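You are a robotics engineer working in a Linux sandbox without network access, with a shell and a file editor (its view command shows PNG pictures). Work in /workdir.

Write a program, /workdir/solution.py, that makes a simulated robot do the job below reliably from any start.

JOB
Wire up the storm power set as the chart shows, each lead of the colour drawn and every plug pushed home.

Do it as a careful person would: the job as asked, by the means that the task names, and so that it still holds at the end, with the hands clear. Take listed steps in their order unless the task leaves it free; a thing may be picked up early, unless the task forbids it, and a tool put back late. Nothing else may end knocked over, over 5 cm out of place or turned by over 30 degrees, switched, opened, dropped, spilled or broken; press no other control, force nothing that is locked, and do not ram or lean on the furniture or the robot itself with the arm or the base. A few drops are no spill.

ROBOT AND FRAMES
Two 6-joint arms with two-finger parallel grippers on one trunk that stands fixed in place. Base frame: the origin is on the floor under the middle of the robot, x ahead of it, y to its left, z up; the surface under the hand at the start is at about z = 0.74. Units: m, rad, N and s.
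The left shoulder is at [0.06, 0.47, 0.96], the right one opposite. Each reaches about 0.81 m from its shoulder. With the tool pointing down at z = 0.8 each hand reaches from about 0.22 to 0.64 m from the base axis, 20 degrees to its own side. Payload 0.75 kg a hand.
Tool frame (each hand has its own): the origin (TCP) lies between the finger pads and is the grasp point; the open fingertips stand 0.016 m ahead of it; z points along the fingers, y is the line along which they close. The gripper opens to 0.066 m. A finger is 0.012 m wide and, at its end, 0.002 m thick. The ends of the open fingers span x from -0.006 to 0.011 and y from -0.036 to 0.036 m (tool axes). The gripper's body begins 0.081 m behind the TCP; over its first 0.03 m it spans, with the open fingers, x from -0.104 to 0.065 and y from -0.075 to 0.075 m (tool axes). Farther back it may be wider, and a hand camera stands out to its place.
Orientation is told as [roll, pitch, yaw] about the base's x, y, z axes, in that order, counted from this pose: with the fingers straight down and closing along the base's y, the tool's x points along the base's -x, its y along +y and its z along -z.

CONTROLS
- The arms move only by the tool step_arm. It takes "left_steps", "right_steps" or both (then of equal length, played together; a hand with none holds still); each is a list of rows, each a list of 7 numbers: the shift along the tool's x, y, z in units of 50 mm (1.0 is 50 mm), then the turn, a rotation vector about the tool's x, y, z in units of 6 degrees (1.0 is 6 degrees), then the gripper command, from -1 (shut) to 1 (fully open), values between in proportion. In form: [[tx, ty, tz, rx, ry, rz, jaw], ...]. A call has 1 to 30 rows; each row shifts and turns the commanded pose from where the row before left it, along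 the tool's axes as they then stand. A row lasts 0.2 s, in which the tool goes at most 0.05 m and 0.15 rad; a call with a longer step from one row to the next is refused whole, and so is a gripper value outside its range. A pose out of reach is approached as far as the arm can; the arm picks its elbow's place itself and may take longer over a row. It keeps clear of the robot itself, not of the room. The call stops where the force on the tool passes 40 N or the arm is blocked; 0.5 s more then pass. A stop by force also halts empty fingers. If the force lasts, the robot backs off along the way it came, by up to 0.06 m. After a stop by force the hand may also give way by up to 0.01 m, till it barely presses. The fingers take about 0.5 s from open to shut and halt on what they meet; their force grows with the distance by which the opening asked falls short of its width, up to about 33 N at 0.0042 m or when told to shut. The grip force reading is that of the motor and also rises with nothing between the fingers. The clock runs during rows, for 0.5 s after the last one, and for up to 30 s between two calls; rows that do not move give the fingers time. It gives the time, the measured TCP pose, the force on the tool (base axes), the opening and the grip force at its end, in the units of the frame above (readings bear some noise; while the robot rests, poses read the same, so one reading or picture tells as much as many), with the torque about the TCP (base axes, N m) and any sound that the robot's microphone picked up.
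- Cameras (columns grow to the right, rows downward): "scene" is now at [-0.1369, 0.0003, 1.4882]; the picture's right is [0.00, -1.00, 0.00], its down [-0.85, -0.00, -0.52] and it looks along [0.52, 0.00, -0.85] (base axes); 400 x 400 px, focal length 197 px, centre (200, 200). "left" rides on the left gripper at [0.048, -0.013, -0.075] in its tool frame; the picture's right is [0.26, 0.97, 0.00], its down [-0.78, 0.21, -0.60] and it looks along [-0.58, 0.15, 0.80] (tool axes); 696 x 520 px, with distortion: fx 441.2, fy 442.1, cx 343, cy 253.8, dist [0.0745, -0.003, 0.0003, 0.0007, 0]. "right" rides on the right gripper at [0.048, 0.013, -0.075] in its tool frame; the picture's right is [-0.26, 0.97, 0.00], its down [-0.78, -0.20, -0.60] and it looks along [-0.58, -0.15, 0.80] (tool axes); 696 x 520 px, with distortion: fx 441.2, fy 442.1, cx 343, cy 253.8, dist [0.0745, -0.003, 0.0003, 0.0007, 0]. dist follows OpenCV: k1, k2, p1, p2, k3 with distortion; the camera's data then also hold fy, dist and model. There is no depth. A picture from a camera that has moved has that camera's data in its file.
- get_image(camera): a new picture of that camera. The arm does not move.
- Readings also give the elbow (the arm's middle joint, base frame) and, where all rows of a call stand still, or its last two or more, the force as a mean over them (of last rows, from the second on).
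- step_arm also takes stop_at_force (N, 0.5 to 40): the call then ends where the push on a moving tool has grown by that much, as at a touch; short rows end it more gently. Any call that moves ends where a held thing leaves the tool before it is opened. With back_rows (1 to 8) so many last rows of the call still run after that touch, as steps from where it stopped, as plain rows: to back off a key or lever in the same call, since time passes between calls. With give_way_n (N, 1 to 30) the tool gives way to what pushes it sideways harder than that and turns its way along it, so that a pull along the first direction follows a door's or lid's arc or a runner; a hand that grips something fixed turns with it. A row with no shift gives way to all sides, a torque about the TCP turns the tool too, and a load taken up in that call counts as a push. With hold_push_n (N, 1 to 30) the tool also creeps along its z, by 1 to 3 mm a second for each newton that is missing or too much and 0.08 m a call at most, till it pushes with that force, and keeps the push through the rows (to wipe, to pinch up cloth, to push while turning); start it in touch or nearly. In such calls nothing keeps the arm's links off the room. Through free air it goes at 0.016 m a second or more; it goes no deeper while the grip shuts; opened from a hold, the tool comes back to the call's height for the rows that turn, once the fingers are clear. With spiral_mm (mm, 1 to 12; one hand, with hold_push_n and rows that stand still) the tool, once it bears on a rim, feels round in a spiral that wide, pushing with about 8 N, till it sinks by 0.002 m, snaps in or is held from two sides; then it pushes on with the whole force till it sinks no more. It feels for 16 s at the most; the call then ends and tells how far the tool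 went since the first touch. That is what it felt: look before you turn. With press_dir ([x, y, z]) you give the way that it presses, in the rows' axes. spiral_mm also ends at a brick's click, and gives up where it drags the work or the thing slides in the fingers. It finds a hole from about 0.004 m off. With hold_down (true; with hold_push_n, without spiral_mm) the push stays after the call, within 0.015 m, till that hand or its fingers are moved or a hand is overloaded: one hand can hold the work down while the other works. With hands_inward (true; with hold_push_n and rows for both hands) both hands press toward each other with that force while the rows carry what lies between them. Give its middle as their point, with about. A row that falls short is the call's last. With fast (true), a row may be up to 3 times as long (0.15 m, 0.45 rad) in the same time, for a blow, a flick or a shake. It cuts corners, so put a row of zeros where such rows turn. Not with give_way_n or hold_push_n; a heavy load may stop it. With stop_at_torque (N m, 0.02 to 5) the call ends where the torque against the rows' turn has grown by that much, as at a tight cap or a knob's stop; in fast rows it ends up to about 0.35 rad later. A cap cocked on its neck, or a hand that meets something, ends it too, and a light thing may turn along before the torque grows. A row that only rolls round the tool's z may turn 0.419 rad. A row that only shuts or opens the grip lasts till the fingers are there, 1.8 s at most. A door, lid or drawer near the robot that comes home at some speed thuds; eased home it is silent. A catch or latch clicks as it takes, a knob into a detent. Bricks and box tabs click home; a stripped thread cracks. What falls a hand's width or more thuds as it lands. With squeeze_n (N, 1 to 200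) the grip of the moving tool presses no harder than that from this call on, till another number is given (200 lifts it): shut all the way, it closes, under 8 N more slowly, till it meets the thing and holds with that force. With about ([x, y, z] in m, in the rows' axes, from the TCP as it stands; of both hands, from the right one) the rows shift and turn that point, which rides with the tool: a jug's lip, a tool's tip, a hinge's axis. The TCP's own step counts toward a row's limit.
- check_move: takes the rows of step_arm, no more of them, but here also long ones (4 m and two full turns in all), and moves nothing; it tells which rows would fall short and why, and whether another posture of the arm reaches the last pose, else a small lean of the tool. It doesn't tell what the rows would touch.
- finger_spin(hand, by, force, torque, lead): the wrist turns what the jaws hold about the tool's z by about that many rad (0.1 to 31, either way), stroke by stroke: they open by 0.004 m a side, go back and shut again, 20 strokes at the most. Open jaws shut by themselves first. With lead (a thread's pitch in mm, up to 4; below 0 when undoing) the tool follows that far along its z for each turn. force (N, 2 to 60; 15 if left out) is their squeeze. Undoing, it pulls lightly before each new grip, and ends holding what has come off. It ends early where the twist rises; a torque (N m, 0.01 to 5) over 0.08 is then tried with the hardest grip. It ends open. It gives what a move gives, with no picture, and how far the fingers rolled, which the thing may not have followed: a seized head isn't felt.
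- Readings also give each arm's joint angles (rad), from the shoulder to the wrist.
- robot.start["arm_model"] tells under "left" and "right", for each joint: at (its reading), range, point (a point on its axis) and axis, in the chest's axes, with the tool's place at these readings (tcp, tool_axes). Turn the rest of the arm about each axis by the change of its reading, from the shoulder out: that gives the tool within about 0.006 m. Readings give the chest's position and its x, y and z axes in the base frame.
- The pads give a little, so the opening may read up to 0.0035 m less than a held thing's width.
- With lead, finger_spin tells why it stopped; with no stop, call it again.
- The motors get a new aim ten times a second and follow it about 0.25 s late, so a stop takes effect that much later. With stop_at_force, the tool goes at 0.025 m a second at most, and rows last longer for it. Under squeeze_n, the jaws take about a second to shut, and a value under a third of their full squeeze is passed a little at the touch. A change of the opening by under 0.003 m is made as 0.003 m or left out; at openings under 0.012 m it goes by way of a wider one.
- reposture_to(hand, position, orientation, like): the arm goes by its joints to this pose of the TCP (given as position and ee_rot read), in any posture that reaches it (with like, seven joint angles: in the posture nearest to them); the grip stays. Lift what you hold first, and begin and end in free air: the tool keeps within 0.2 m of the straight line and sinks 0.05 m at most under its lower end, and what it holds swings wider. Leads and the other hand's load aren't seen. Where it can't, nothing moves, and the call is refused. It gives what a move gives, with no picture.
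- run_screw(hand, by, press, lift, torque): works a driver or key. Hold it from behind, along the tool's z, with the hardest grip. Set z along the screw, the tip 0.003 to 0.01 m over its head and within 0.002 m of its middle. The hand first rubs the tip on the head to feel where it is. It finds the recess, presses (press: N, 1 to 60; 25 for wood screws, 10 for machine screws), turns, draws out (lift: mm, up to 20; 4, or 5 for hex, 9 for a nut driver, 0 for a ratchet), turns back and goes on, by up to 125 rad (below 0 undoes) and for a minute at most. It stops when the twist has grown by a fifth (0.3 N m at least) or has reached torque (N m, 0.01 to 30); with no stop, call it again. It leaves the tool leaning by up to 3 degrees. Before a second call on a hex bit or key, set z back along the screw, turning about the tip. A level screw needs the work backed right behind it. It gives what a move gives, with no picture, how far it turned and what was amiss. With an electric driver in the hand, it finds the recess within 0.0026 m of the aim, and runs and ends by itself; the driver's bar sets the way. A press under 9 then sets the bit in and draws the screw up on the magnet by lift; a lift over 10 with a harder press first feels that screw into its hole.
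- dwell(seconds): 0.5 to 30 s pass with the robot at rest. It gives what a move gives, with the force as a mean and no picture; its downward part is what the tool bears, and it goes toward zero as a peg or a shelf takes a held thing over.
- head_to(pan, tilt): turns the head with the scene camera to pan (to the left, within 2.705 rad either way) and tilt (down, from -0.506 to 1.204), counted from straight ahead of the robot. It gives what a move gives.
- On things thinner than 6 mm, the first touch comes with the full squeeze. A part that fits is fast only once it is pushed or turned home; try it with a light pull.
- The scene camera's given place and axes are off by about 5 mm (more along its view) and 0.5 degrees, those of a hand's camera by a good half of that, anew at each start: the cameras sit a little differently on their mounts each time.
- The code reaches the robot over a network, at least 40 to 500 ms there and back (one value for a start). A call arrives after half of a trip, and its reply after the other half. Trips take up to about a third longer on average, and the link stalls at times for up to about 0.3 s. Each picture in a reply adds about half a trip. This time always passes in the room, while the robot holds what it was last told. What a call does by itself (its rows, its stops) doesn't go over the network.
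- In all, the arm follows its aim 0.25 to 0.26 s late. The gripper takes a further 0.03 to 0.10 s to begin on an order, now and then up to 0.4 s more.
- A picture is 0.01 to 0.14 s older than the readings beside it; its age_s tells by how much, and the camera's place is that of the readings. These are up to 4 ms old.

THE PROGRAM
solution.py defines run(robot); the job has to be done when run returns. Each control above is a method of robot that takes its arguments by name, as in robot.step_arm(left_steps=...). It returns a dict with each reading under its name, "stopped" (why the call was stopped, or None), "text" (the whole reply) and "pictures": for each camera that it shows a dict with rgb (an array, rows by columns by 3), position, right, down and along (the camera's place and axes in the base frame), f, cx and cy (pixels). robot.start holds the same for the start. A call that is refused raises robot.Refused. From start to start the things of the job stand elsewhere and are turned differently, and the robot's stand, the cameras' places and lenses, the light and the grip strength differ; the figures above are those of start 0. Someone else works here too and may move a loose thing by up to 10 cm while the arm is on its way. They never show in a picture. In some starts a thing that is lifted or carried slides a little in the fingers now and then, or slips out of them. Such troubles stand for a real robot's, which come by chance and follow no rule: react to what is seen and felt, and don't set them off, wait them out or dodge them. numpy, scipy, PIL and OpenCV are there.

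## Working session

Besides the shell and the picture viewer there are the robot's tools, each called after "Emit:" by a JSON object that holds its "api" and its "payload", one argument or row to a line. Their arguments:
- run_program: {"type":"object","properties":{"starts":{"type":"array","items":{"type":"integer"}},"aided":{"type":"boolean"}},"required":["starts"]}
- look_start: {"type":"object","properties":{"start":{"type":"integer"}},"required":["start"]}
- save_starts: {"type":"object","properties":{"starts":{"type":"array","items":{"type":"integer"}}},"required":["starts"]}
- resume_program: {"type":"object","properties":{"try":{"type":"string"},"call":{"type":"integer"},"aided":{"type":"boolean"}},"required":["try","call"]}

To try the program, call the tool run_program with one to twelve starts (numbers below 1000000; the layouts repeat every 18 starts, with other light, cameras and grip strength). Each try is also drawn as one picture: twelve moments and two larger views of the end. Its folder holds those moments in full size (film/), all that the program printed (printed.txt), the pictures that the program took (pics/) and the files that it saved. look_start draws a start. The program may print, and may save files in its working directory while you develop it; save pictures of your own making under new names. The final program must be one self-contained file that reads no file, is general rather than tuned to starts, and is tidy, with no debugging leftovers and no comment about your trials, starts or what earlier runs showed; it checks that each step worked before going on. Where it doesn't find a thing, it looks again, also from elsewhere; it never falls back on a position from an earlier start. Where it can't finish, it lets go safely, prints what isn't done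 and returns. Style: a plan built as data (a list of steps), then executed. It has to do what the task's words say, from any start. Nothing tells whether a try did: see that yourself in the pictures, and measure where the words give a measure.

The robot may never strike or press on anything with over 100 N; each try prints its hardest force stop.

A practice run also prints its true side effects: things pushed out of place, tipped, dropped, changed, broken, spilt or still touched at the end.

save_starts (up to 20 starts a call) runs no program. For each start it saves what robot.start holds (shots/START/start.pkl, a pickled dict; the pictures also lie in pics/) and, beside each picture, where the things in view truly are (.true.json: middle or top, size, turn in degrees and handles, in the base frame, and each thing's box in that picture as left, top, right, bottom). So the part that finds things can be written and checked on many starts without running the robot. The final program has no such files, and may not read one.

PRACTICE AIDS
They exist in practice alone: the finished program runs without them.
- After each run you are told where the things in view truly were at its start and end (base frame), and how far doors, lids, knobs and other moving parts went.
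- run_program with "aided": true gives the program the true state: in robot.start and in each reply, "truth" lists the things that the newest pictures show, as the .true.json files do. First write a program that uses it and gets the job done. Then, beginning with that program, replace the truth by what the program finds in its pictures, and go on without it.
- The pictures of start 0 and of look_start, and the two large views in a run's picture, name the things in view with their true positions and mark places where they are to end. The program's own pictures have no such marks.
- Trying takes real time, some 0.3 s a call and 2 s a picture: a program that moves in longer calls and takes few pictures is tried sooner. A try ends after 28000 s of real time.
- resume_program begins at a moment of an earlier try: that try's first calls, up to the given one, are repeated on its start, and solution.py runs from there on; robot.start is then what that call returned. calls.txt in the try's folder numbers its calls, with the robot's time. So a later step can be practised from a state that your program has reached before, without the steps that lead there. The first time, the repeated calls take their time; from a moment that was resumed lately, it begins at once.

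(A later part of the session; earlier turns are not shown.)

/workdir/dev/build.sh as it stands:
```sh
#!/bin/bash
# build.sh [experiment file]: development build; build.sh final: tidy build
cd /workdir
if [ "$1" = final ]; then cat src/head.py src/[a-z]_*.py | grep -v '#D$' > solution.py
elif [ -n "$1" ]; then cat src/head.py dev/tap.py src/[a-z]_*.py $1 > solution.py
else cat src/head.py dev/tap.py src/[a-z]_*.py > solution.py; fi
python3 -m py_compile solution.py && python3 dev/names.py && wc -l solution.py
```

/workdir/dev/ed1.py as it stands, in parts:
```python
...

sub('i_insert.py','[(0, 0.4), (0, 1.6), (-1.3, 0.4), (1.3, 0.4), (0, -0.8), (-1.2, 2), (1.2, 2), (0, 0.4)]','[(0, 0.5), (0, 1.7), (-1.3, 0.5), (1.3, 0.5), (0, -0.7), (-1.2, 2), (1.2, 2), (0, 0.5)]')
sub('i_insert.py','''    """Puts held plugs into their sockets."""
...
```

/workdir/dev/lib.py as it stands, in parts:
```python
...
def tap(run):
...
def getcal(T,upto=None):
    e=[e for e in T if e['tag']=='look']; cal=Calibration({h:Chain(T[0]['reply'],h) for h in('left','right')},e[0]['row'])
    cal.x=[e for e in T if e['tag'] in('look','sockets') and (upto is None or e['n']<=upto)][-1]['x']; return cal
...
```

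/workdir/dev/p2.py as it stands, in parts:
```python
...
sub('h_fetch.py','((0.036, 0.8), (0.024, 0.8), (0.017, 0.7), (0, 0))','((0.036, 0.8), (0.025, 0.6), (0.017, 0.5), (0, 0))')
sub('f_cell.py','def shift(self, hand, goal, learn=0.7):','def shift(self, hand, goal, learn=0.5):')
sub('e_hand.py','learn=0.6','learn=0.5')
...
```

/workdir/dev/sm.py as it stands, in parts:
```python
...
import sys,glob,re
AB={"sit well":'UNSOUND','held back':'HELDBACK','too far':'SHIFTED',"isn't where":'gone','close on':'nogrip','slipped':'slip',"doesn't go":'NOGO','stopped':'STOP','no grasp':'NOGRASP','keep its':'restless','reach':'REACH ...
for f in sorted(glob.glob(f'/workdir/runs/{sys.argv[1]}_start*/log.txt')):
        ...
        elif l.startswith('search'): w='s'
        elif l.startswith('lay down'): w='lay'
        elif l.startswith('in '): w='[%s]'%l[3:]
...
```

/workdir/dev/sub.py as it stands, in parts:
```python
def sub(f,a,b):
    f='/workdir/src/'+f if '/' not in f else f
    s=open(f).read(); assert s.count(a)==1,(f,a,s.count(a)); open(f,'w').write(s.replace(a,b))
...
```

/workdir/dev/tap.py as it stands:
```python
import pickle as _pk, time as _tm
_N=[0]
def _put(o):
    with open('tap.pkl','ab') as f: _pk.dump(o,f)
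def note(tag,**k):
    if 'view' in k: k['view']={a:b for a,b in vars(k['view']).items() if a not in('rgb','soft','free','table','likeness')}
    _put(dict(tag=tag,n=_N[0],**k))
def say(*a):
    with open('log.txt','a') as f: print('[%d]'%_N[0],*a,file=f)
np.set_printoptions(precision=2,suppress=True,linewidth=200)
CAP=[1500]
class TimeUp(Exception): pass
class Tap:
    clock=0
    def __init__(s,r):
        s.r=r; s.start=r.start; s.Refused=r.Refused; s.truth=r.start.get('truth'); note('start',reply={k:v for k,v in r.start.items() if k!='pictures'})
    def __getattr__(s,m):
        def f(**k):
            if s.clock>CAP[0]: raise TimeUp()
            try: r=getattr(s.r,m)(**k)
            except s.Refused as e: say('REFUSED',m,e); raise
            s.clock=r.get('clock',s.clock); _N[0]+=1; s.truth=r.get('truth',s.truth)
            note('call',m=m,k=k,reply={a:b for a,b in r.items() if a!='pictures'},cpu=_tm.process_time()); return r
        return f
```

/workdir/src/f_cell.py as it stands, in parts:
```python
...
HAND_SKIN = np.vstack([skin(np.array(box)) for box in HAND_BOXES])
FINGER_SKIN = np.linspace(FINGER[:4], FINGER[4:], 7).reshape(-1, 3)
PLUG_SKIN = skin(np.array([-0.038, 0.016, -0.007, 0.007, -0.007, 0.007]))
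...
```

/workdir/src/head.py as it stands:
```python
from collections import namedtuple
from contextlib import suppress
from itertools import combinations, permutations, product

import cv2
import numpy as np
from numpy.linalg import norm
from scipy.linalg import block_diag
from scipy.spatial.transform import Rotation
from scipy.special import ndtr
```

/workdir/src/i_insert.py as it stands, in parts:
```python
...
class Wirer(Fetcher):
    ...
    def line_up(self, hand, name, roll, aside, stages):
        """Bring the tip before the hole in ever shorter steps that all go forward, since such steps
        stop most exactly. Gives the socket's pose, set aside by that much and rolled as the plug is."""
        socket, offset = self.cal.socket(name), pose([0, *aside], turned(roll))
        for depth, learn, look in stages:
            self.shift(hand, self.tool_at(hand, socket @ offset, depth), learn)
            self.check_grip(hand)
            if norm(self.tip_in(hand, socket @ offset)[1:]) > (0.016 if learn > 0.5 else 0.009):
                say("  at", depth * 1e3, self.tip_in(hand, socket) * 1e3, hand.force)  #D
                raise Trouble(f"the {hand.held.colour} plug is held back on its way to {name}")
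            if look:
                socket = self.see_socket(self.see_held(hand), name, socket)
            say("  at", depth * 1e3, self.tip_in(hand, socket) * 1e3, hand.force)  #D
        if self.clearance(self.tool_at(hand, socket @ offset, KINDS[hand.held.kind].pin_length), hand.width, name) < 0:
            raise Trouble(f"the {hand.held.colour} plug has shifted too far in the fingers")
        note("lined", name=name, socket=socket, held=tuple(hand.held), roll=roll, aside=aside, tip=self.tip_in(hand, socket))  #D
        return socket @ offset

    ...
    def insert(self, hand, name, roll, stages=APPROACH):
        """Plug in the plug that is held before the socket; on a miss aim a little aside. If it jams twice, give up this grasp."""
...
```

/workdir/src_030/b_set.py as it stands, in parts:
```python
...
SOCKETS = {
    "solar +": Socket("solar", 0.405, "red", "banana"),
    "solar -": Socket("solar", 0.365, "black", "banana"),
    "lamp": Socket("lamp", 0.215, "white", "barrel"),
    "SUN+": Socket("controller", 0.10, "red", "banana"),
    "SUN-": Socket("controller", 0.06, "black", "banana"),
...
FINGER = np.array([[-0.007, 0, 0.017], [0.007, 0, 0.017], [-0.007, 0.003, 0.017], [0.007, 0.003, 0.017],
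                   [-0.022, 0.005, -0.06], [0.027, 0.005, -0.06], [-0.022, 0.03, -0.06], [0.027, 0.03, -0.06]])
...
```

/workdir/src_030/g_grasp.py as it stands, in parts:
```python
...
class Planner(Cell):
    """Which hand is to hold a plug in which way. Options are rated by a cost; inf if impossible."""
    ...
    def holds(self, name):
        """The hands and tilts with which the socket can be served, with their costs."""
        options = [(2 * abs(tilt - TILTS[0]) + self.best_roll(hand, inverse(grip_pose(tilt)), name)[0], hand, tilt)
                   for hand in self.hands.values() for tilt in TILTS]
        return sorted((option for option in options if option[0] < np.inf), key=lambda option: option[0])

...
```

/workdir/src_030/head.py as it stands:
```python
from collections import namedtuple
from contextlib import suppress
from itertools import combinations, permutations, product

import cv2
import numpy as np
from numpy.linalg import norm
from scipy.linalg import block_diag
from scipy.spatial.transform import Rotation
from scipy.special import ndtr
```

```bash
cd /workdir; python3 - <<'E'
import sys; sys.path.insert(0,'dev')
from sub import *
sub('f_cell.py','FINGER_SKIN = np.linspace(FINGER[:4], FINGER[4:], 7)','FINGER_SKIN = np.linspace(FINGER[:4], FINGER[4:] * [1.25, 1, 1], 7)')
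sub('i_insert.py','hand.width, name) < 0:','hand.width, name) < 0.002:')
sub('dev/sm.py' if False else '/workdir/dev/sm.py','''"sit well":''','''"hemmed":'HEMMED',"sit well":''')
sub('/workdir/dev/sm.py','''        elif l.startswith('lay down')''','''        elif l.startswith('tug '): w='TUG'+n
        elif l.startswith('lay down')''')
E
dev/build.sh; cd dev; python3 - <<'E'
# every socket must still have comfortable holds in each layout
from lib import *
import lib; lib.say=lambda *a:None
for run in sorted(glob.glob('/workdir/runs/030_start*')+glob.glob('/workdir/runs/029_start11[0-9]')):
    run=os.path.basename(run); T=tap(run); cal=getcal(T)
    class R: start=T[0]['reply']
    p=Planner(R); p.cal=cal; out=[]
    for name in SOCKETS:
        p.plugged=set(SOCKETS)-{name}; h=p.holds(name); out.append('%s%.2f/%.1f'%(h[0][1].name[0],h[0][2],h[0][0]) if h else 'NONE')
    print(run[-3:],' '.join(out))
E
```

```text
1933 solution.py
110 l0.35/0.0 l0.35/0.0 l0.57/0.4 l0.35/0.0 l0.35/0.0 l0.35/0.0 l0.35/0.0 r0.35/0.2 r0.35/0.0 r0.64/0.6 r0.35/0.0 r0.35/0.0
111 l0.35/0.1 l0.35/0.0 l0.57/0.4 l0.35/0.0 l0.35/0.0 r0.35/0.0 r0.35/0.0 r0.35/0.0 r0.35/0.0 r0.64/0.6 r0.27/0.2 r0.27/0.2
112 l0.35/0.0 l0.35/0.0 l0.57/0.4 l0.35/0.0 l0.35/0.2 r0.35/0.0 r0.35/0.0 r0.35/0.0 r0.35/0.0 r0.64/0.6 r0.35/0.0 r0.35/0.0
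113 l0.35/0.1 l0.35/0.0 l0.57/0.4 l0.35/0.0 l0.35/0.0 r0.35/0.0 r0.35/0.0 r0.35/0.0 r0.35/0.0 r0.64/0.6 r0.27/0.2 r0.27/0.2
114 l0.35/0.0 l0.35/0.0 l0.57/0.4 r0.35/0.0 r0.35/0.0 r0.35/0.0 r0.35/0.0 r0.35/0.0 r0.35/0.0 r0.64/0.7 r0.35/0.1 r0.35/0.0
115 l0.35/0.0 l0.35/0.0 l0.57/0.4 l0.35/0.0 l0.35/0.0 l0.43/0.2 r0.35/0.2 r0.35/0.0 r0.35/0.0 r0.64/0.6 r0.35/0.0 r0.35/0.0
116 l0.35/0.0 l0.35/0.0 l0.57/0.4 l0.35/0.0 l0.35/0.0 r0.35/0.0 r0.35/0.0 r0.35/0.0 r0.35/0.0 r0.64/0.6 r0.27/0.2 r0.27/0.2
117 l0.35/0.0 l0.35/0.0 l0.57/0.4 l0.35/0.0 l0.35/0.0 l0.43/0.2 r0.43/0.2 r0.35/0.0 r0.35/0.0 r0.64/0.6 r0.35/0.0 r0.35/0.0
118 l0.35/0.0 l0.35/0.0 l0.57/0.4 l0.35/0.0 r0.35/0.0 r0.35/0.0 r0.35/0.0 r0.35/0.0 r0.35/0.0 r0.64/0.7 r0.27/0.2 r0.27/0.2
119 l0.35/0.0 l0.35/0.0 l0.57/0.4 l0.35/0.0 l0.35/0.0 l0.50/0.3 r0.35/0.2 r0.35/0.0 r0.35/0.0 r0.64/0.6 r0.35/0.0 r0.35/0.0
120 l0.35/0.0 l0.35/0.0 l0.57/0.4 l0.35/0.2 r0.43/0.2 r0.35/0.0 r0.35/0.0 r0.35/0.0 r0.35/0.0 r0.64/0.6 r0.35/0.0 r0.35/0.0
121 l0.35/0.0 l0.35/0.0 l0.57/0.4 l0.35/0.0 r0.35/0.0 r0.35/0.0 r0.35/0.0 r0.35/0.0 r0.35/0.0 r0.64/0.7 r0.27/0.2 r0.27/0.2
122 l0.35/0.0 l0.35/0.0 l0.57/0.4 r0.35/0.2 r0.35/0.0 r0.35/0.0 r0.35/0.0 r0.35/0.0 r0.35/0.0 r0.64/0.8 r0.35/0.1 r0.35/0.0
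123 l0.35/0.0 l0.35/0.0 l0.57/0.4 l0.35/0.2 r0.35/0.0 r0.35/0.0 r0.35/0.0 r0.35/0.0 r0.35/0.0 r0.64/0.6 r0.35/0.0 r0.35/0.0
124 l0.35/0.0 l0.35/0.0 l0.57/0.4 l0.35/0.2 r0.35/0.0 r0.35/0.0 r0.35/0.0 r0.35/0.0 r0.35/0.0 r0.64/0.7 r0.35/0.0 r0.35/0.0
125 l0.35/0.0 l0.35/0.0 l0.57/0.4 l0.35/0.0 l0.35/0.0 l0.35/0.0 l0.43/0.2 r0.35/0.2 r0.35/0.0 r0.64/0.6 r0.35/0.0 r0.35/0.0
126 l0.35/0.1 l0.35/0.0 l0.57/0.4 l0.35/0.0 l0.35/0.0 l0.43/0.2 r0.35/0.2 r0.35/0.0 r0.35/0.0 r0.64/0.6 r0.35/0.0 r0.35/0.0
127 l0.35/0.1 l0.35/0.0 l0.57/0.4 l0.35/0.0 l0.35/0.0 l0.35/0.0 r0.35/0.0 r0.35/0.0 r0.35/0.0 r0.64/0.6 r0.35/0.1 r0.27/0.2
130 l0.35/0.0 l0.35/0.0 l0.57/0.4 l0.35/0.0 l0.35/0.2 r0.35/0.0 r0.35/0.0 r0.35/0.0 r0.35/0.0 r0.64/0.6 r0.35/0.0 r0.35/0.0
134 l0.35/0.0 l0.35/0.0 l0.57/0.4 l0.35/0.0 l0.35/0.0 r0.35/0.0 r0.35/0.0 r0.35/0.0 r0.35/0.0 r0.64/0.6 r0.27/0.2 r0.27/0.2
135 l0.35/0.0 l0.35/0.0 l0.57/0.4 l0.35/0.0 l0.35/0.0 l0.43/0.2 r0.43/0.2 r0.35/0.0 r0.35/0.0 r0.64/0.6 r0.35/0.0 r0.35/0.0
137 l0.35/0.0 l0.35/0.0 l0.57/0.4 l0.35/0.0 l0.35/0.0 l0.50/0.3 r0.35/0.2 r0.35/0.0 r0.35/0.0 r0.64/0.6 r0.35/0.0 r0.35/0.0
```

```bash
cd /workdir; dev/build.sh; wc -l solution.py; ls runs | tail -5
```

```text
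1933 solution.py
1933 solution.py
030_start134
030_start135
030_start137
031_start126
032_start126
```

Emit:
{"api": "run_program", "payload": {
  "starts": [146,147,149,150,151,154,144,152,157,160,148,156],
  "aided": true
}}

```text
start 146: the program ran to its end; ended at 767 s after 417 calls; force stops 0; side effects: none; picture: runs/033_start146/film.png
truly, at the start (base frame, m): red lead middle [0.328, 0.359, 0.743]; red plug middle [0.356, 0.221, 0.746], turned -176.0 degrees; red plug middle [0.307, 0.22, 0.746], turned -180.0 degrees; green lead middle [0.319, -0.009, 0.742]; green plug middle [0.331, 0.107, 0.746], turned -18.0 degrees; green plug middle [0.377, 0.093, 0.746], turned -18.0 degrees; black lead middle [0.37, 0.348, 0.743]; black plug middle [0.448, 0.243, 0.746], turned -166.0 degrees; black plug middle [0.414, 0.207, 0.746], turned -152.0 degrees; red lead middle [0.49, -0.242, 0.742]; red plug middle [0.441, -0.111, 0.746], turned 11.0 degrees; red plug middle [0.488, -0.102, 0.746], turned 11.0 degrees; white lead middle [0.511, 0.125, 0.742]; white plug middle [0.493, 0.006, 0.746], turned 142.0 degrees; white plug middle [0.455, 0.035, 0.746], turned 142.0 degrees; black lead middle [0.328, -0.282, 0.742]
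truly, at the end (base frame, m): red lead middle [0.429, 0.31, 0.757]; red plug middle [0.533, 0.455, 0.78], turned -89.0 degrees; green lead middle [0.426, -0.069, 0.761]; black lead middle [0.482, 0.303, 0.766]; black plug middle [0.533, 0.415, 0.78], turned -90.0 degrees; red lead middle [0.465, -0.176, 0.76]; white lead middle [0.463, 0.173, 0.765]; black lead middle [0.423, -0.203, 0.758]
All twelve plugs are home.

start 147: the program ran to its end; ended at 857 s after 481 calls; force stops 0; side effects: none; picture: runs/033_start147/film.png
truly, at the start (base frame, m): red lead middle [0.242, 0.313, 0.742]; red plug middle [0.297, 0.185, 0.746], turned -167.0 degrees; red plug middle [0.25, 0.174, 0.746], turned -167.0 degrees; green lead middle [0.286, -0.044, 0.742]; green plug middle [0.24, 0.064, 0.746], turned 11.0 degrees; green plug middle [0.287, 0.073, 0.746], turned 11.0 degrees; black lead middle [0.331, 0.302, 0.742]; black plug middle [0.39, 0.175, 0.746], turned -165.0 degrees; black plug middle [0.343, 0.163, 0.746], turned -165.0 degrees; red lead middle [0.461, -0.455, 0.742]; red plug middle [0.418, -0.336, 0.746], turned 29.0 degrees; white lead middle [0.404, -0.037, 0.742]; white plug middle [0.449, -0.146, 0.746], turned -169.0 degrees; white plug middle [0.402, -0.154, 0.746], turned -169.0 degrees; black lead middle [0.328, -0.44, 0.742]; black plug middle [0.289, -0.306, 0.746], turned 6.0 degrees
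truly, at the end (base frame, m): red lead middle [0.375, 0.206, 0.759]; red plug middle [0.484, 0.355, 0.78], turned -90.0 degrees; green lead middle [0.377, -0.171, 0.761]; black lead middle [0.382, 0.19, 0.76]; black plug middle [0.484, 0.315, 0.78], turned -90.0 degrees; red lead middle [0.405, -0.303, 0.761]; white lead middle [0.413, 0.077, 0.768]; black lead middle [0.372, -0.308, 0.76]; black plug middle [0.484, -0.455, 0.78], turned -90.0 degrees
All twelve plugs are home.

start 149: the program ran to its end; ended at 1500 s after 778 calls; force stops 0; side effects: st lead white a is still touched; picture: runs/033_start149/film.png
truly, at the start (base frame, m): red lead middle [0.241, 0.261, 0.742]; green lead middle [0.309, -0.08, 0.742]; black lead middle [0.387, 0.335, 0.742]; black plug middle [0.457, 0.214, 0.746], turned -160.0 degrees; black plug middle [0.412, 0.197, 0.746], turned -160.0 degrees; red lead middle [0.451, -0.356, 0.743]; red plug middle [0.41, -0.227, 0.746], turned 13.0 degrees; red plug middle [0.457, -0.216, 0.746], turned 13.0 degrees; white lead middle [0.449, 0.095, 0.742]; white plug middle [0.43, -0.023, 0.746], turned 154.0 degrees; white plug middle [0.387, -0.002, 0.746], turned 154.0 degrees; black lead middle [0.4, -0.331, 0.742]; black plug middle [0.298, -0.234, 0.746], turned 36.0 degrees; black plug middle [0.337, -0.205, 0.746], turned 36.0 degrees; wiring chart middle [0.77, -0.07, 0.918], turned -90.0 degrees
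truly, at the end (base frame, m): red lead middle [0.373, 0.201, 0.758]; green lead middle [0.38, -0.161, 0.756]; green plug middle [0.48, -0.071, 0.78], turned -88.0 degrees; black lead middle [0.393, 0.164, 0.765]; black plug middle [0.484, 0.01, 0.78], turned -90.0 degrees; red lead middle [0.42, -0.281, 0.757]; red plug middle [0.484, -0.11, 0.78], turned -90.0 degrees; white lead middle [0.311, 0.007, 0.77]; white plug middle [0.389, -0.03, 0.82], turned -134.0 degrees; white plug middle [0.412, -0.024, 0.75], turned -110.0 degrees; black lead middle [0.43, -0.315, 0.761]; black plug middle [0.483, -0.15, 0.78], turned -89.0 degrees; wiring chart middle [0.77, -0.07, 0.918], turned -90.0 degrees
Step connect failed: no grasp of the white plug serves for lamp
Step connect failed: 
Step review failed: 
Step connect failed: 
Step review failed: 
Step connect failed: 
Step review failed: 
Step connect failed: 
Step review failed: 
Step stand_clear failed: 
Not done: no plug is home in lamp.

start 150: the program ran to its end; ended at 857 s after 487 calls; force stops 0; side effects: none; picture: runs/033_start150/film.png
truly, at the start (base frame, m): red lead middle [0.252, 0.21, 0.743]; green lead middle [0.303, -0.244, 0.758]; green plug middle [0.372, -0.155, 0.746], turned -3.0 degrees; black lead middle [0.306, 0.139, 0.742]; black plug middle [0.395, 0.03, 0.746], turned -150.0 degrees; black plug middle [0.353, 0.007, 0.746], turned -151.0 degrees; red lead middle [0.437, -0.495, 0.742]; red plug middle [0.367, -0.381, 0.746], turned 33.0 degrees; red plug middle [0.408, -0.355, 0.746], turned 33.0 degrees; white lead middle [0.438, -0.145, 0.742]; white plug middle [0.428, -0.262, 0.746], turned 163.0 degrees; white plug middle [0.382, -0.247,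 0.746], turned 163.0 degrees; black lead middle [0.267, -0.452, 0.742]
truly, at the end (base frame, m): red lead middle [0.375, 0.104, 0.76]; red plug middle [0.484, 0.255, 0.78], turned -90.0 degrees; green lead middle [0.383, -0.255, 0.772]; black lead middle [0.385, 0.093, 0.76]; black plug middle [0.484, 0.215, 0.78], turned -90.0 degrees; red lead middle [0.386, -0.392, 0.76]; red plug middle [0.483, -0.515, 0.78], turned -90.0 degrees; white lead middle [0.415, -0.021, 0.769]; black lead middle [0.372, -0.407, 0.759]; black plug middle [0.483, -0.555, 0.78], turned -90.0 degrees
All twelve plugs are home.

start 151: the program ran to its end; ended at 763 s after 431 calls; force stops 0; side effects: none; picture: runs/033_start151/film.png
truly, at the start (base frame, m): red lead middle [0.351, 0.31, 0.742]; red plug middle [0.363, 0.17, 0.746], turned 175.0 degrees; green lead middle [0.287, -0.149, 0.742]; green plug middle [0.303, -0.033, 0.746], turned -20.0 degrees; green plug middle [0.348, -0.05, 0.746], turned -20.0 degrees; black lead middle [0.479, 0.287, 0.742]; black plug middle [0.469, 0.147, 0.746], turned 166.0 degrees; black plug middle [0.422, 0.159, 0.746], turned 166.0 degrees; red lead middle [0.476, -0.31, 0.742]; red plug middle [0.436, -0.181, 0.746], turned 17.0 degrees; red plug middle [0.482, -0.167, 0.746], turned 17.0 degrees; white lead middle [0.509, 0.03, 0.742]; white plug middle [0.496, -0.09, 0.746], turned 149.0 degrees; white plug middle [0.455, -0.064, 0.746], turned 149.0 degrees; black lead middle [0.36, -0.38, 0.742]; black plug middle [0.339, -0.241, 0.746], turned -1.0 degrees
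truly, at the end (base frame, m): red lead middle [0.424, 0.253, 0.758]; red plug middle [0.534, 0.405, 0.78], turned -90.0 degrees; green lead middle [0.427, -0.117, 0.76]; black lead middle [0.464, 0.226, 0.759]; black plug middle [0.534, 0.365, 0.78], turned -90.0 degrees; red lead middle [0.491, -0.264, 0.777]; white lead middle [0.456, 0.123, 0.766]; black lead middle [0.422, -0.252, 0.759]
All twelve plugs are home.

start 154: the program ran to its end; ended at 839 s after 428 calls; force stops 0; side effects: none; picture: runs/033_start154/film.png
truly, at the start (base frame, m): red lead middle [0.321, 0.278, 0.743]; red plug middle [0.295, 0.143, 0.746], turned 168.0 degrees; green lead middle [0.325, -0.072, 0.742]; black lead middle [0.373, 0.226, 0.743]; black plug middle [0.414, 0.094, 0.746], turned -173.0 degrees; black plug middle [0.368, 0.085, 0.747], turned -175.0 degrees; red lead middle [0.36, -0.386, 0.743]; red plug middle [0.406, -0.254, 0.746], turned -26.0 degrees; red plug middle [0.449, -0.276, 0.746], turned -28.0 degrees; white lead middle [0.366, 0.021, 0.743]; white plug middle [0.388, -0.095, 0.746], turned 179.0 degrees; white plug middle [0.339, -0.093, 0.747], turned 179.0 degrees; black lead middle [0.28, -0.498, 0.743]; black plug middle [0.262, -0.353, 0.746], turned 1.0 degrees; black plug middle [0.291, -0.367, 0.747], turned 9.0 degrees
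truly, at the end (base frame, m): red lead middle [0.427, 0.175, 0.77]; red plug middle [0.483, 0.305, 0.78], turned -90.0 degrees; green lead middle [0.396, -0.203, 0.768]; black lead middle [0.377, 0.114, 0.756]; black plug middle [0.484, 0.265, 0.78], turned -90.0 degrees; red lead middle [0.376, -0.318, 0.753]; red plug middle [0.483, -0.465, 0.78], turned -90.0 degrees; white lead middle [0.378, 0.021, 0.762]; black lead middle [0.403, -0.353, 0.759]; black plug middle [0.484, -0.505, 0.78], turned -90.0 degrees
All twelve plugs are home.

start 144: the program ran to its end; ended at 1501 s after 738 calls; force stops 0; side effects: none; picture: runs/033_start144/film.png
truly, at the start (base frame, m): red lead middle [0.294, 0.379, 0.742]; red plug middle [0.364, 0.258, 0.746], turned -160.0 degrees; red plug middle [0.319, 0.241, 0.746], turned -160.0 degrees; green lead middle [0.433, -0.106, 0.746]; green plug middle [0.434, 0.009, 0.746], turned -13.0 degrees; green plug middle [0.481, -0.001, 0.746], turned -13.0 degrees; black lead middle [0.476, 0.289, 0.742]; black plug middle [0.473, 0.145, 0.746], turned 159.0 degrees; black plug middle [0.428, 0.163, 0.746], turned 159.0 degrees; red lead middle [0.52, -0.404, 0.742]; red plug middle [0.479, -0.284, 0.746], turned 30.0 degrees; red plug middle [0.521, -0.26, 0.746], turned 30.0 degrees; white lead middle [0.4, -0.034, 0.742]; white plug middle [0.463, -0.133, 0.746], turned -159.0 degrees; white plug middle [0.418, -0.15, 0.746], turned -159.0 degrees; black lead middle [0.352, -0.366, 0.742]
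truly, at the end (base frame, m): red lead middle [0.425, 0.257, 0.758]; red plug middle [0.533, 0.405, 0.78], turned -90.0 degrees; green lead middle [0.474, -0.048, 0.776]; black lead middle [0.459, 0.254, 0.762]; black plug middle [0.534, 0.365, 0.78], turned -90.0 degrees; red lead middle [0.439, -0.243, 0.757]; white lead middle [0.459, 0.095, 0.774]; black lead middle [0.423, -0.254, 0.76]
Step connect failed: the green plug isn't where it was
Step connect failed: 
Step connect failed: 
Step connect failed: 
Step connect failed: 
Not done: no plug is home in FAN.

start 152: the program ran to its end; ended at 1322 s after 769 calls; force stops 0; side effects: none; picture: runs/033_start152/film.png
truly, at the start (base frame, m): red lead middle [0.363, 0.342, 0.742]; red plug middle [0.279, 0.229, 0.746], turned 153.0 degrees; green lead middle [0.316, 0.024, 0.742]; green plug middle [0.281, 0.136, 0.746], turned 5.0 degrees; green plug middle [0.329, 0.141, 0.746], turned 5.0 degrees; black lead middle [0.446, 0.295, 0.742]; black plug middle [0.433, 0.155, 0.746], turned 157.0 degrees; black plug middle [0.388, 0.173, 0.746], turned 157.0 degrees; red lead middle [0.336, -0.36, 0.743]; red plug middle [0.397, -0.231, 0.746], turned -32.0 degrees; red plug middle [0.433, -0.263, 0.746], turned -31.0 degrees; white lead middle [0.407, 0.031, 0.742]; white plug middle [0.438, -0.082, 0.746], turned -176.0 degrees; white plug middle [0.39, -0.085, 0.746], turned -177.0 degrees; black lead middle [0.289, -0.42, 0.743]; black plug middle [0.281, -0.283, 0.746], turned -6.0 degrees
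truly, at the end (base frame, m): red lead middle [0.376, 0.208, 0.757]; red plug middle [0.484, 0.355, 0.78], turned -90.0 degrees; green lead middle [0.394, -0.209, 0.762]; black lead middle [0.392, 0.19, 0.754]; black plug middle [0.484, 0.315, 0.78], turned -90.0 degrees; red lead middle [0.373, -0.261, 0.755]; white lead middle [0.413, 0.079, 0.768]; black lead middle [0.393, -0.295, 0.776]
Step connect failed: the fingers didn't close on the black plug alone
All twelve plugs are home.

start 157: the program ran to its end; ended at 946 s after 467 calls; force stops 0; side effects: none; picture: runs/033_start157/film.png
truly, at the start (base frame, m): red lead middle [0.244, 0.24, 0.742]; green lead middle [0.301, -0.234, 0.742]; black lead middle [0.469, 0.162, 0.742]; black plug middle [0.463, 0.019, 0.746], turned 144.0 degrees; black plug middle [0.424, 0.048, 0.746], turned 144.0 degrees; red lead middle [0.4, -0.469, 0.742]; red plug middle [0.376, -0.331, 0.746], turned 0.0 degrees; red plug middle [0.424, -0.331, 0.746], turned 0.0 degrees; white lead middle [0.444, -0.108, 0.742]; white plug middle [0.465, -0.224, 0.746], turned 178.0 degrees; white plug middle [0.417, -0.222, 0.746], turned 178.0 degrees; black lead middle [0.311, -0.49, 0.742]; black plug middle [0.289, -0.352, 0.746], turned -1.0 degrees; black plug middle [0.337, -0.352, 0.746], turned -1.0 degrees; wiring chart middle [0.763, -0.202, 0.918], turned -103.0 degrees
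truly, at the end (base frame, m): red lead middle [0.374, 0.155, 0.758]; red plug middle [0.483, 0.305, 0.78], turned -90.0 degrees; green lead middle [0.392, -0.232, 0.77]; black lead middle [0.416, 0.129, 0.761]; black plug middle [0.484, 0.265, 0.78], turned -90.0 degrees; red lead middle [0.391, -0.345, 0.758]; red plug middle [0.484, -0.465, 0.78], turned -90.0 degrees; white lead middle [0.417, 0.028, 0.769]; black lead middle [0.373, -0.357, 0.758]; black plug middle [0.484, -0.505, 0.78], turned -90.0 degrees
All twelve plugs are home.

start 160: the program ran to its end; ended at 979 s after 459 calls; force stops 0; side effects: none; picture: runs/033_start160/film.png
truly, at the start (base frame, m): red lead middle [0.267, 0.188, 0.74]; red plug middle [0.35, 0.075, 0.746], turned -153.0 degrees; green lead middle [0.344, -0.21, 0.742]; green plug middle [0.321, -0.095, 0.746], turned 0.0 degrees; green plug middle [0.369, -0.095, 0.746], turned -1.0 degrees; black lead middle [0.497, 0.237, 0.742]; black plug middle [0.512, 0.095, 0.746], turned 165.0 degrees; black plug middle [0.466, 0.107, 0.746], turned 165.0 degrees; red lead middle [0.519, -0.378, 0.742]; red plug middle [0.479, -0.252, 0.746], turned 22.0 degrees; red plug middle [0.524, -0.234, 0.746], turned 22.0 degrees; white lead middle [0.482, 0.001, 0.742]; white plug middle [0.479, -0.116, 0.746], turned 166.0 degrees; white plug middle [0.432, -0.105, 0.746], turned 166.0 degrees; black lead middle [0.317, -0.458, 0.742]; black plug middle [0.314, -0.318, 0.746], turned -9.0 degrees
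truly, at the end (base frame, m): red lead middle [0.426, 0.157, 0.758]; red plug middle [0.533, 0.305, 0.78], turned -90.0 degrees; green lead middle [0.428, -0.223, 0.761]; black lead middle [0.427, 0.108, 0.759]; black plug middle [0.534, 0.265, 0.78], turned -90.0 degrees; red lead middle [0.445, -0.347, 0.762]; red plug middle [0.534, -0.465, 0.78], turned -90.0 degrees; white lead middle [0.467, 0.032, 0.764]; black lead middle [0.422, -0.358, 0.761]; black plug middle [0.534, -0.505, 0.78], turned -90.0 degrees
All twelve plugs are home.

start 148: the program ran to its end; ended at 1156 s after 589 calls; force stops 2, the hardest at 52 N; side effects: none; picture: runs/033_start148/film.png
truly, at the start (base frame, m): red lead middle [0.31, 0.305, 0.742]; red plug middle [0.336, 0.167, 0.746], turned -179.0 degrees; red plug middle [0.288, 0.167, 0.746], turned -179.0 degrees; green lead middle [0.367, -0.073, 0.742]; green plug middle [0.334, 0.039, 0.746], turned 5.0 degrees; green plug middle [0.382, 0.043, 0.746], turned 5.0 degrees; black lead middle [0.485, 0.256, 0.742]; black plug middle [0.497, 0.116, 0.746], turned 175.0 degrees; black plug middle [0.449, 0.12, 0.746], turned 175.0 degrees; red lead middle [0.438, -0.387, 0.742]; red plug middle [0.405, -0.251, 0.746], turned 4.0 degrees; red plug middle [0.453, -0.248, 0.746], turned 4.0 degrees; white lead middle [0.429, -0.01, 0.742]; white plug middle [0.459, -0.121, 0.746], turned -173.0 degrees; white plug middle [0.411, -0.127, 0.746], turned -173.0 degrees; black lead middle [0.309, -0.407, 0.742]
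truly, at the end (base frame, m): red lead middle [0.424, 0.204, 0.758]; red plug middle [0.534, 0.355, 0.78], turned -90.0 degrees; green lead middle [0.426, -0.169, 0.759]; black lead middle [0.435, 0.163, 0.76]; black plug middle [0.534, 0.315, 0.78], turned -90.0 degrees; red lead middle [0.429, -0.275, 0.761]; white lead middle [0.458, 0.077, 0.771]; black lead middle [0.443, -0.303, 0.764]; black plug middle [0.534, -0.455, 0.78], turned -90.0 degrees
All twelve plugs are home.

start 156: the program ran to its end; ended at 1173 s after 600 calls; force stops 0; side effects: none; picture: runs/033_start156/film.png
truly, at the start (base frame, m): red lead middle [0.288, 0.216, 0.742]; red plug middle [0.343, 0.087, 0.746], turned -167.0 degrees; green lead middle [0.365, -0.155, 0.742]; green plug middle [0.311, -0.05, 0.746], turned 15.0 degrees; green plug middle [0.358, -0.038, 0.746], turned 15.0 degrees; black lead middle [0.367, 0.248, 0.742]; black plug middle [0.461, 0.144, 0.746], turned -147.0 degrees; black plug middle [0.421, 0.118, 0.746], turned -148.0 degrees; red lead middle [0.435, -0.474, 0.742]; red plug middle [0.409, -0.336, 0.746], turned 1.0 degrees; red plug middle [0.457, -0.335, 0.746], turned 1.0 degrees; white lead middle [0.436, -0.106, 0.742]; white plug middle [0.482, -0.214, 0.746], turned -169.0 degrees; white plug middle [0.435, -0.223, 0.746], turned -169.0 degrees; black lead middle [0.306, -0.394, 0.742]; black plug middle [0.291, -0.255, 0.746], turned -4.0 degrees
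truly, at the end (base frame, m): red lead middle [0.426, 0.137, 0.761]; red plug middle [0.533, 0.305, 0.78], turned -89.0 degrees; green lead middle [0.427, -0.219, 0.761]; black lead middle [0.424, 0.111, 0.756]; black plug middle [0.534, 0.265, 0.78], turned -90.0 degrees; red lead middle [0.424, -0.311, 0.758]; red plug middle [0.533, -0.465, 0.78], turned -90.0 degrees; white lead middle [0.508, 0.045, 0.79]; black lead middle [0.422, -0.353, 0.758]; black plug middle [0.533, -0.505, 0.78], turned -90.0 degrees
All twelve plugs are home.
```

```bash
cd /workdir; python3 dev/sm.py 033 149 144
```

```text
== 144 
  SUN-@123 [solar -] gone74 s1 [SUN-]
  SUN+@242 [solar +] [SUN+]
  LAMP@338 lay [LAMP] UNSOUND238 lay nogrip260 [lamp]
  BAT+@552 lay [battery +] [BAT+]
  FAN@696 UNSOUND395 lay lay [fan] gone459 s11 gone487 s8 HEMMED508 s8 REACH538 s11 gone579 s12 HEMMED611 s6 gone637 gone637
  BAT-@1304 [battery -] [BAT-]
  FAN@1445 s7 s
  REVIEW@1500 
  END ['FAN'] 1500.7
== 149 
  BAT+@110 [battery +] [BAT+]
  BAT-@208 [battery -] [BAT-]
  FAN@306 [fan] gone191 s1 [FAN]
  LAMP@417 [LAMP] HEMMED256 TUG265 POP275 s1 HEMMED281 TUG288 s1 nogrip320 HEMMED322 TUG331 s1 lay restless378 gone380 nogrip398 s1 lay lay lay lay NOGRASP482 NOGRASP482
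  SUN-@946 UNSOUND494 lay [solar -] [SUN-]
  SUN+@1075 [solar +] [SUN+]
  REVIEW@1164 EMPTY LAMP
  LAMP@1195 [LAMP] HEMMED670 TUG679 s1 HEMMED694 TUG702 s1 REACH718 TUG727 POP737 s1 HEMMED742 TUG748 s1 lay
  REVIEW@1500 lay
  LAMP@1500 HEMMED778 lay lay
  REVIEW@1500 lay
  LAMP@1500 lay
  REVIEW@1500 lay
  LAMP@1500 lay
  REVIEW@1500 lay lay lay 
  END ['lamp'] 1500.2
```

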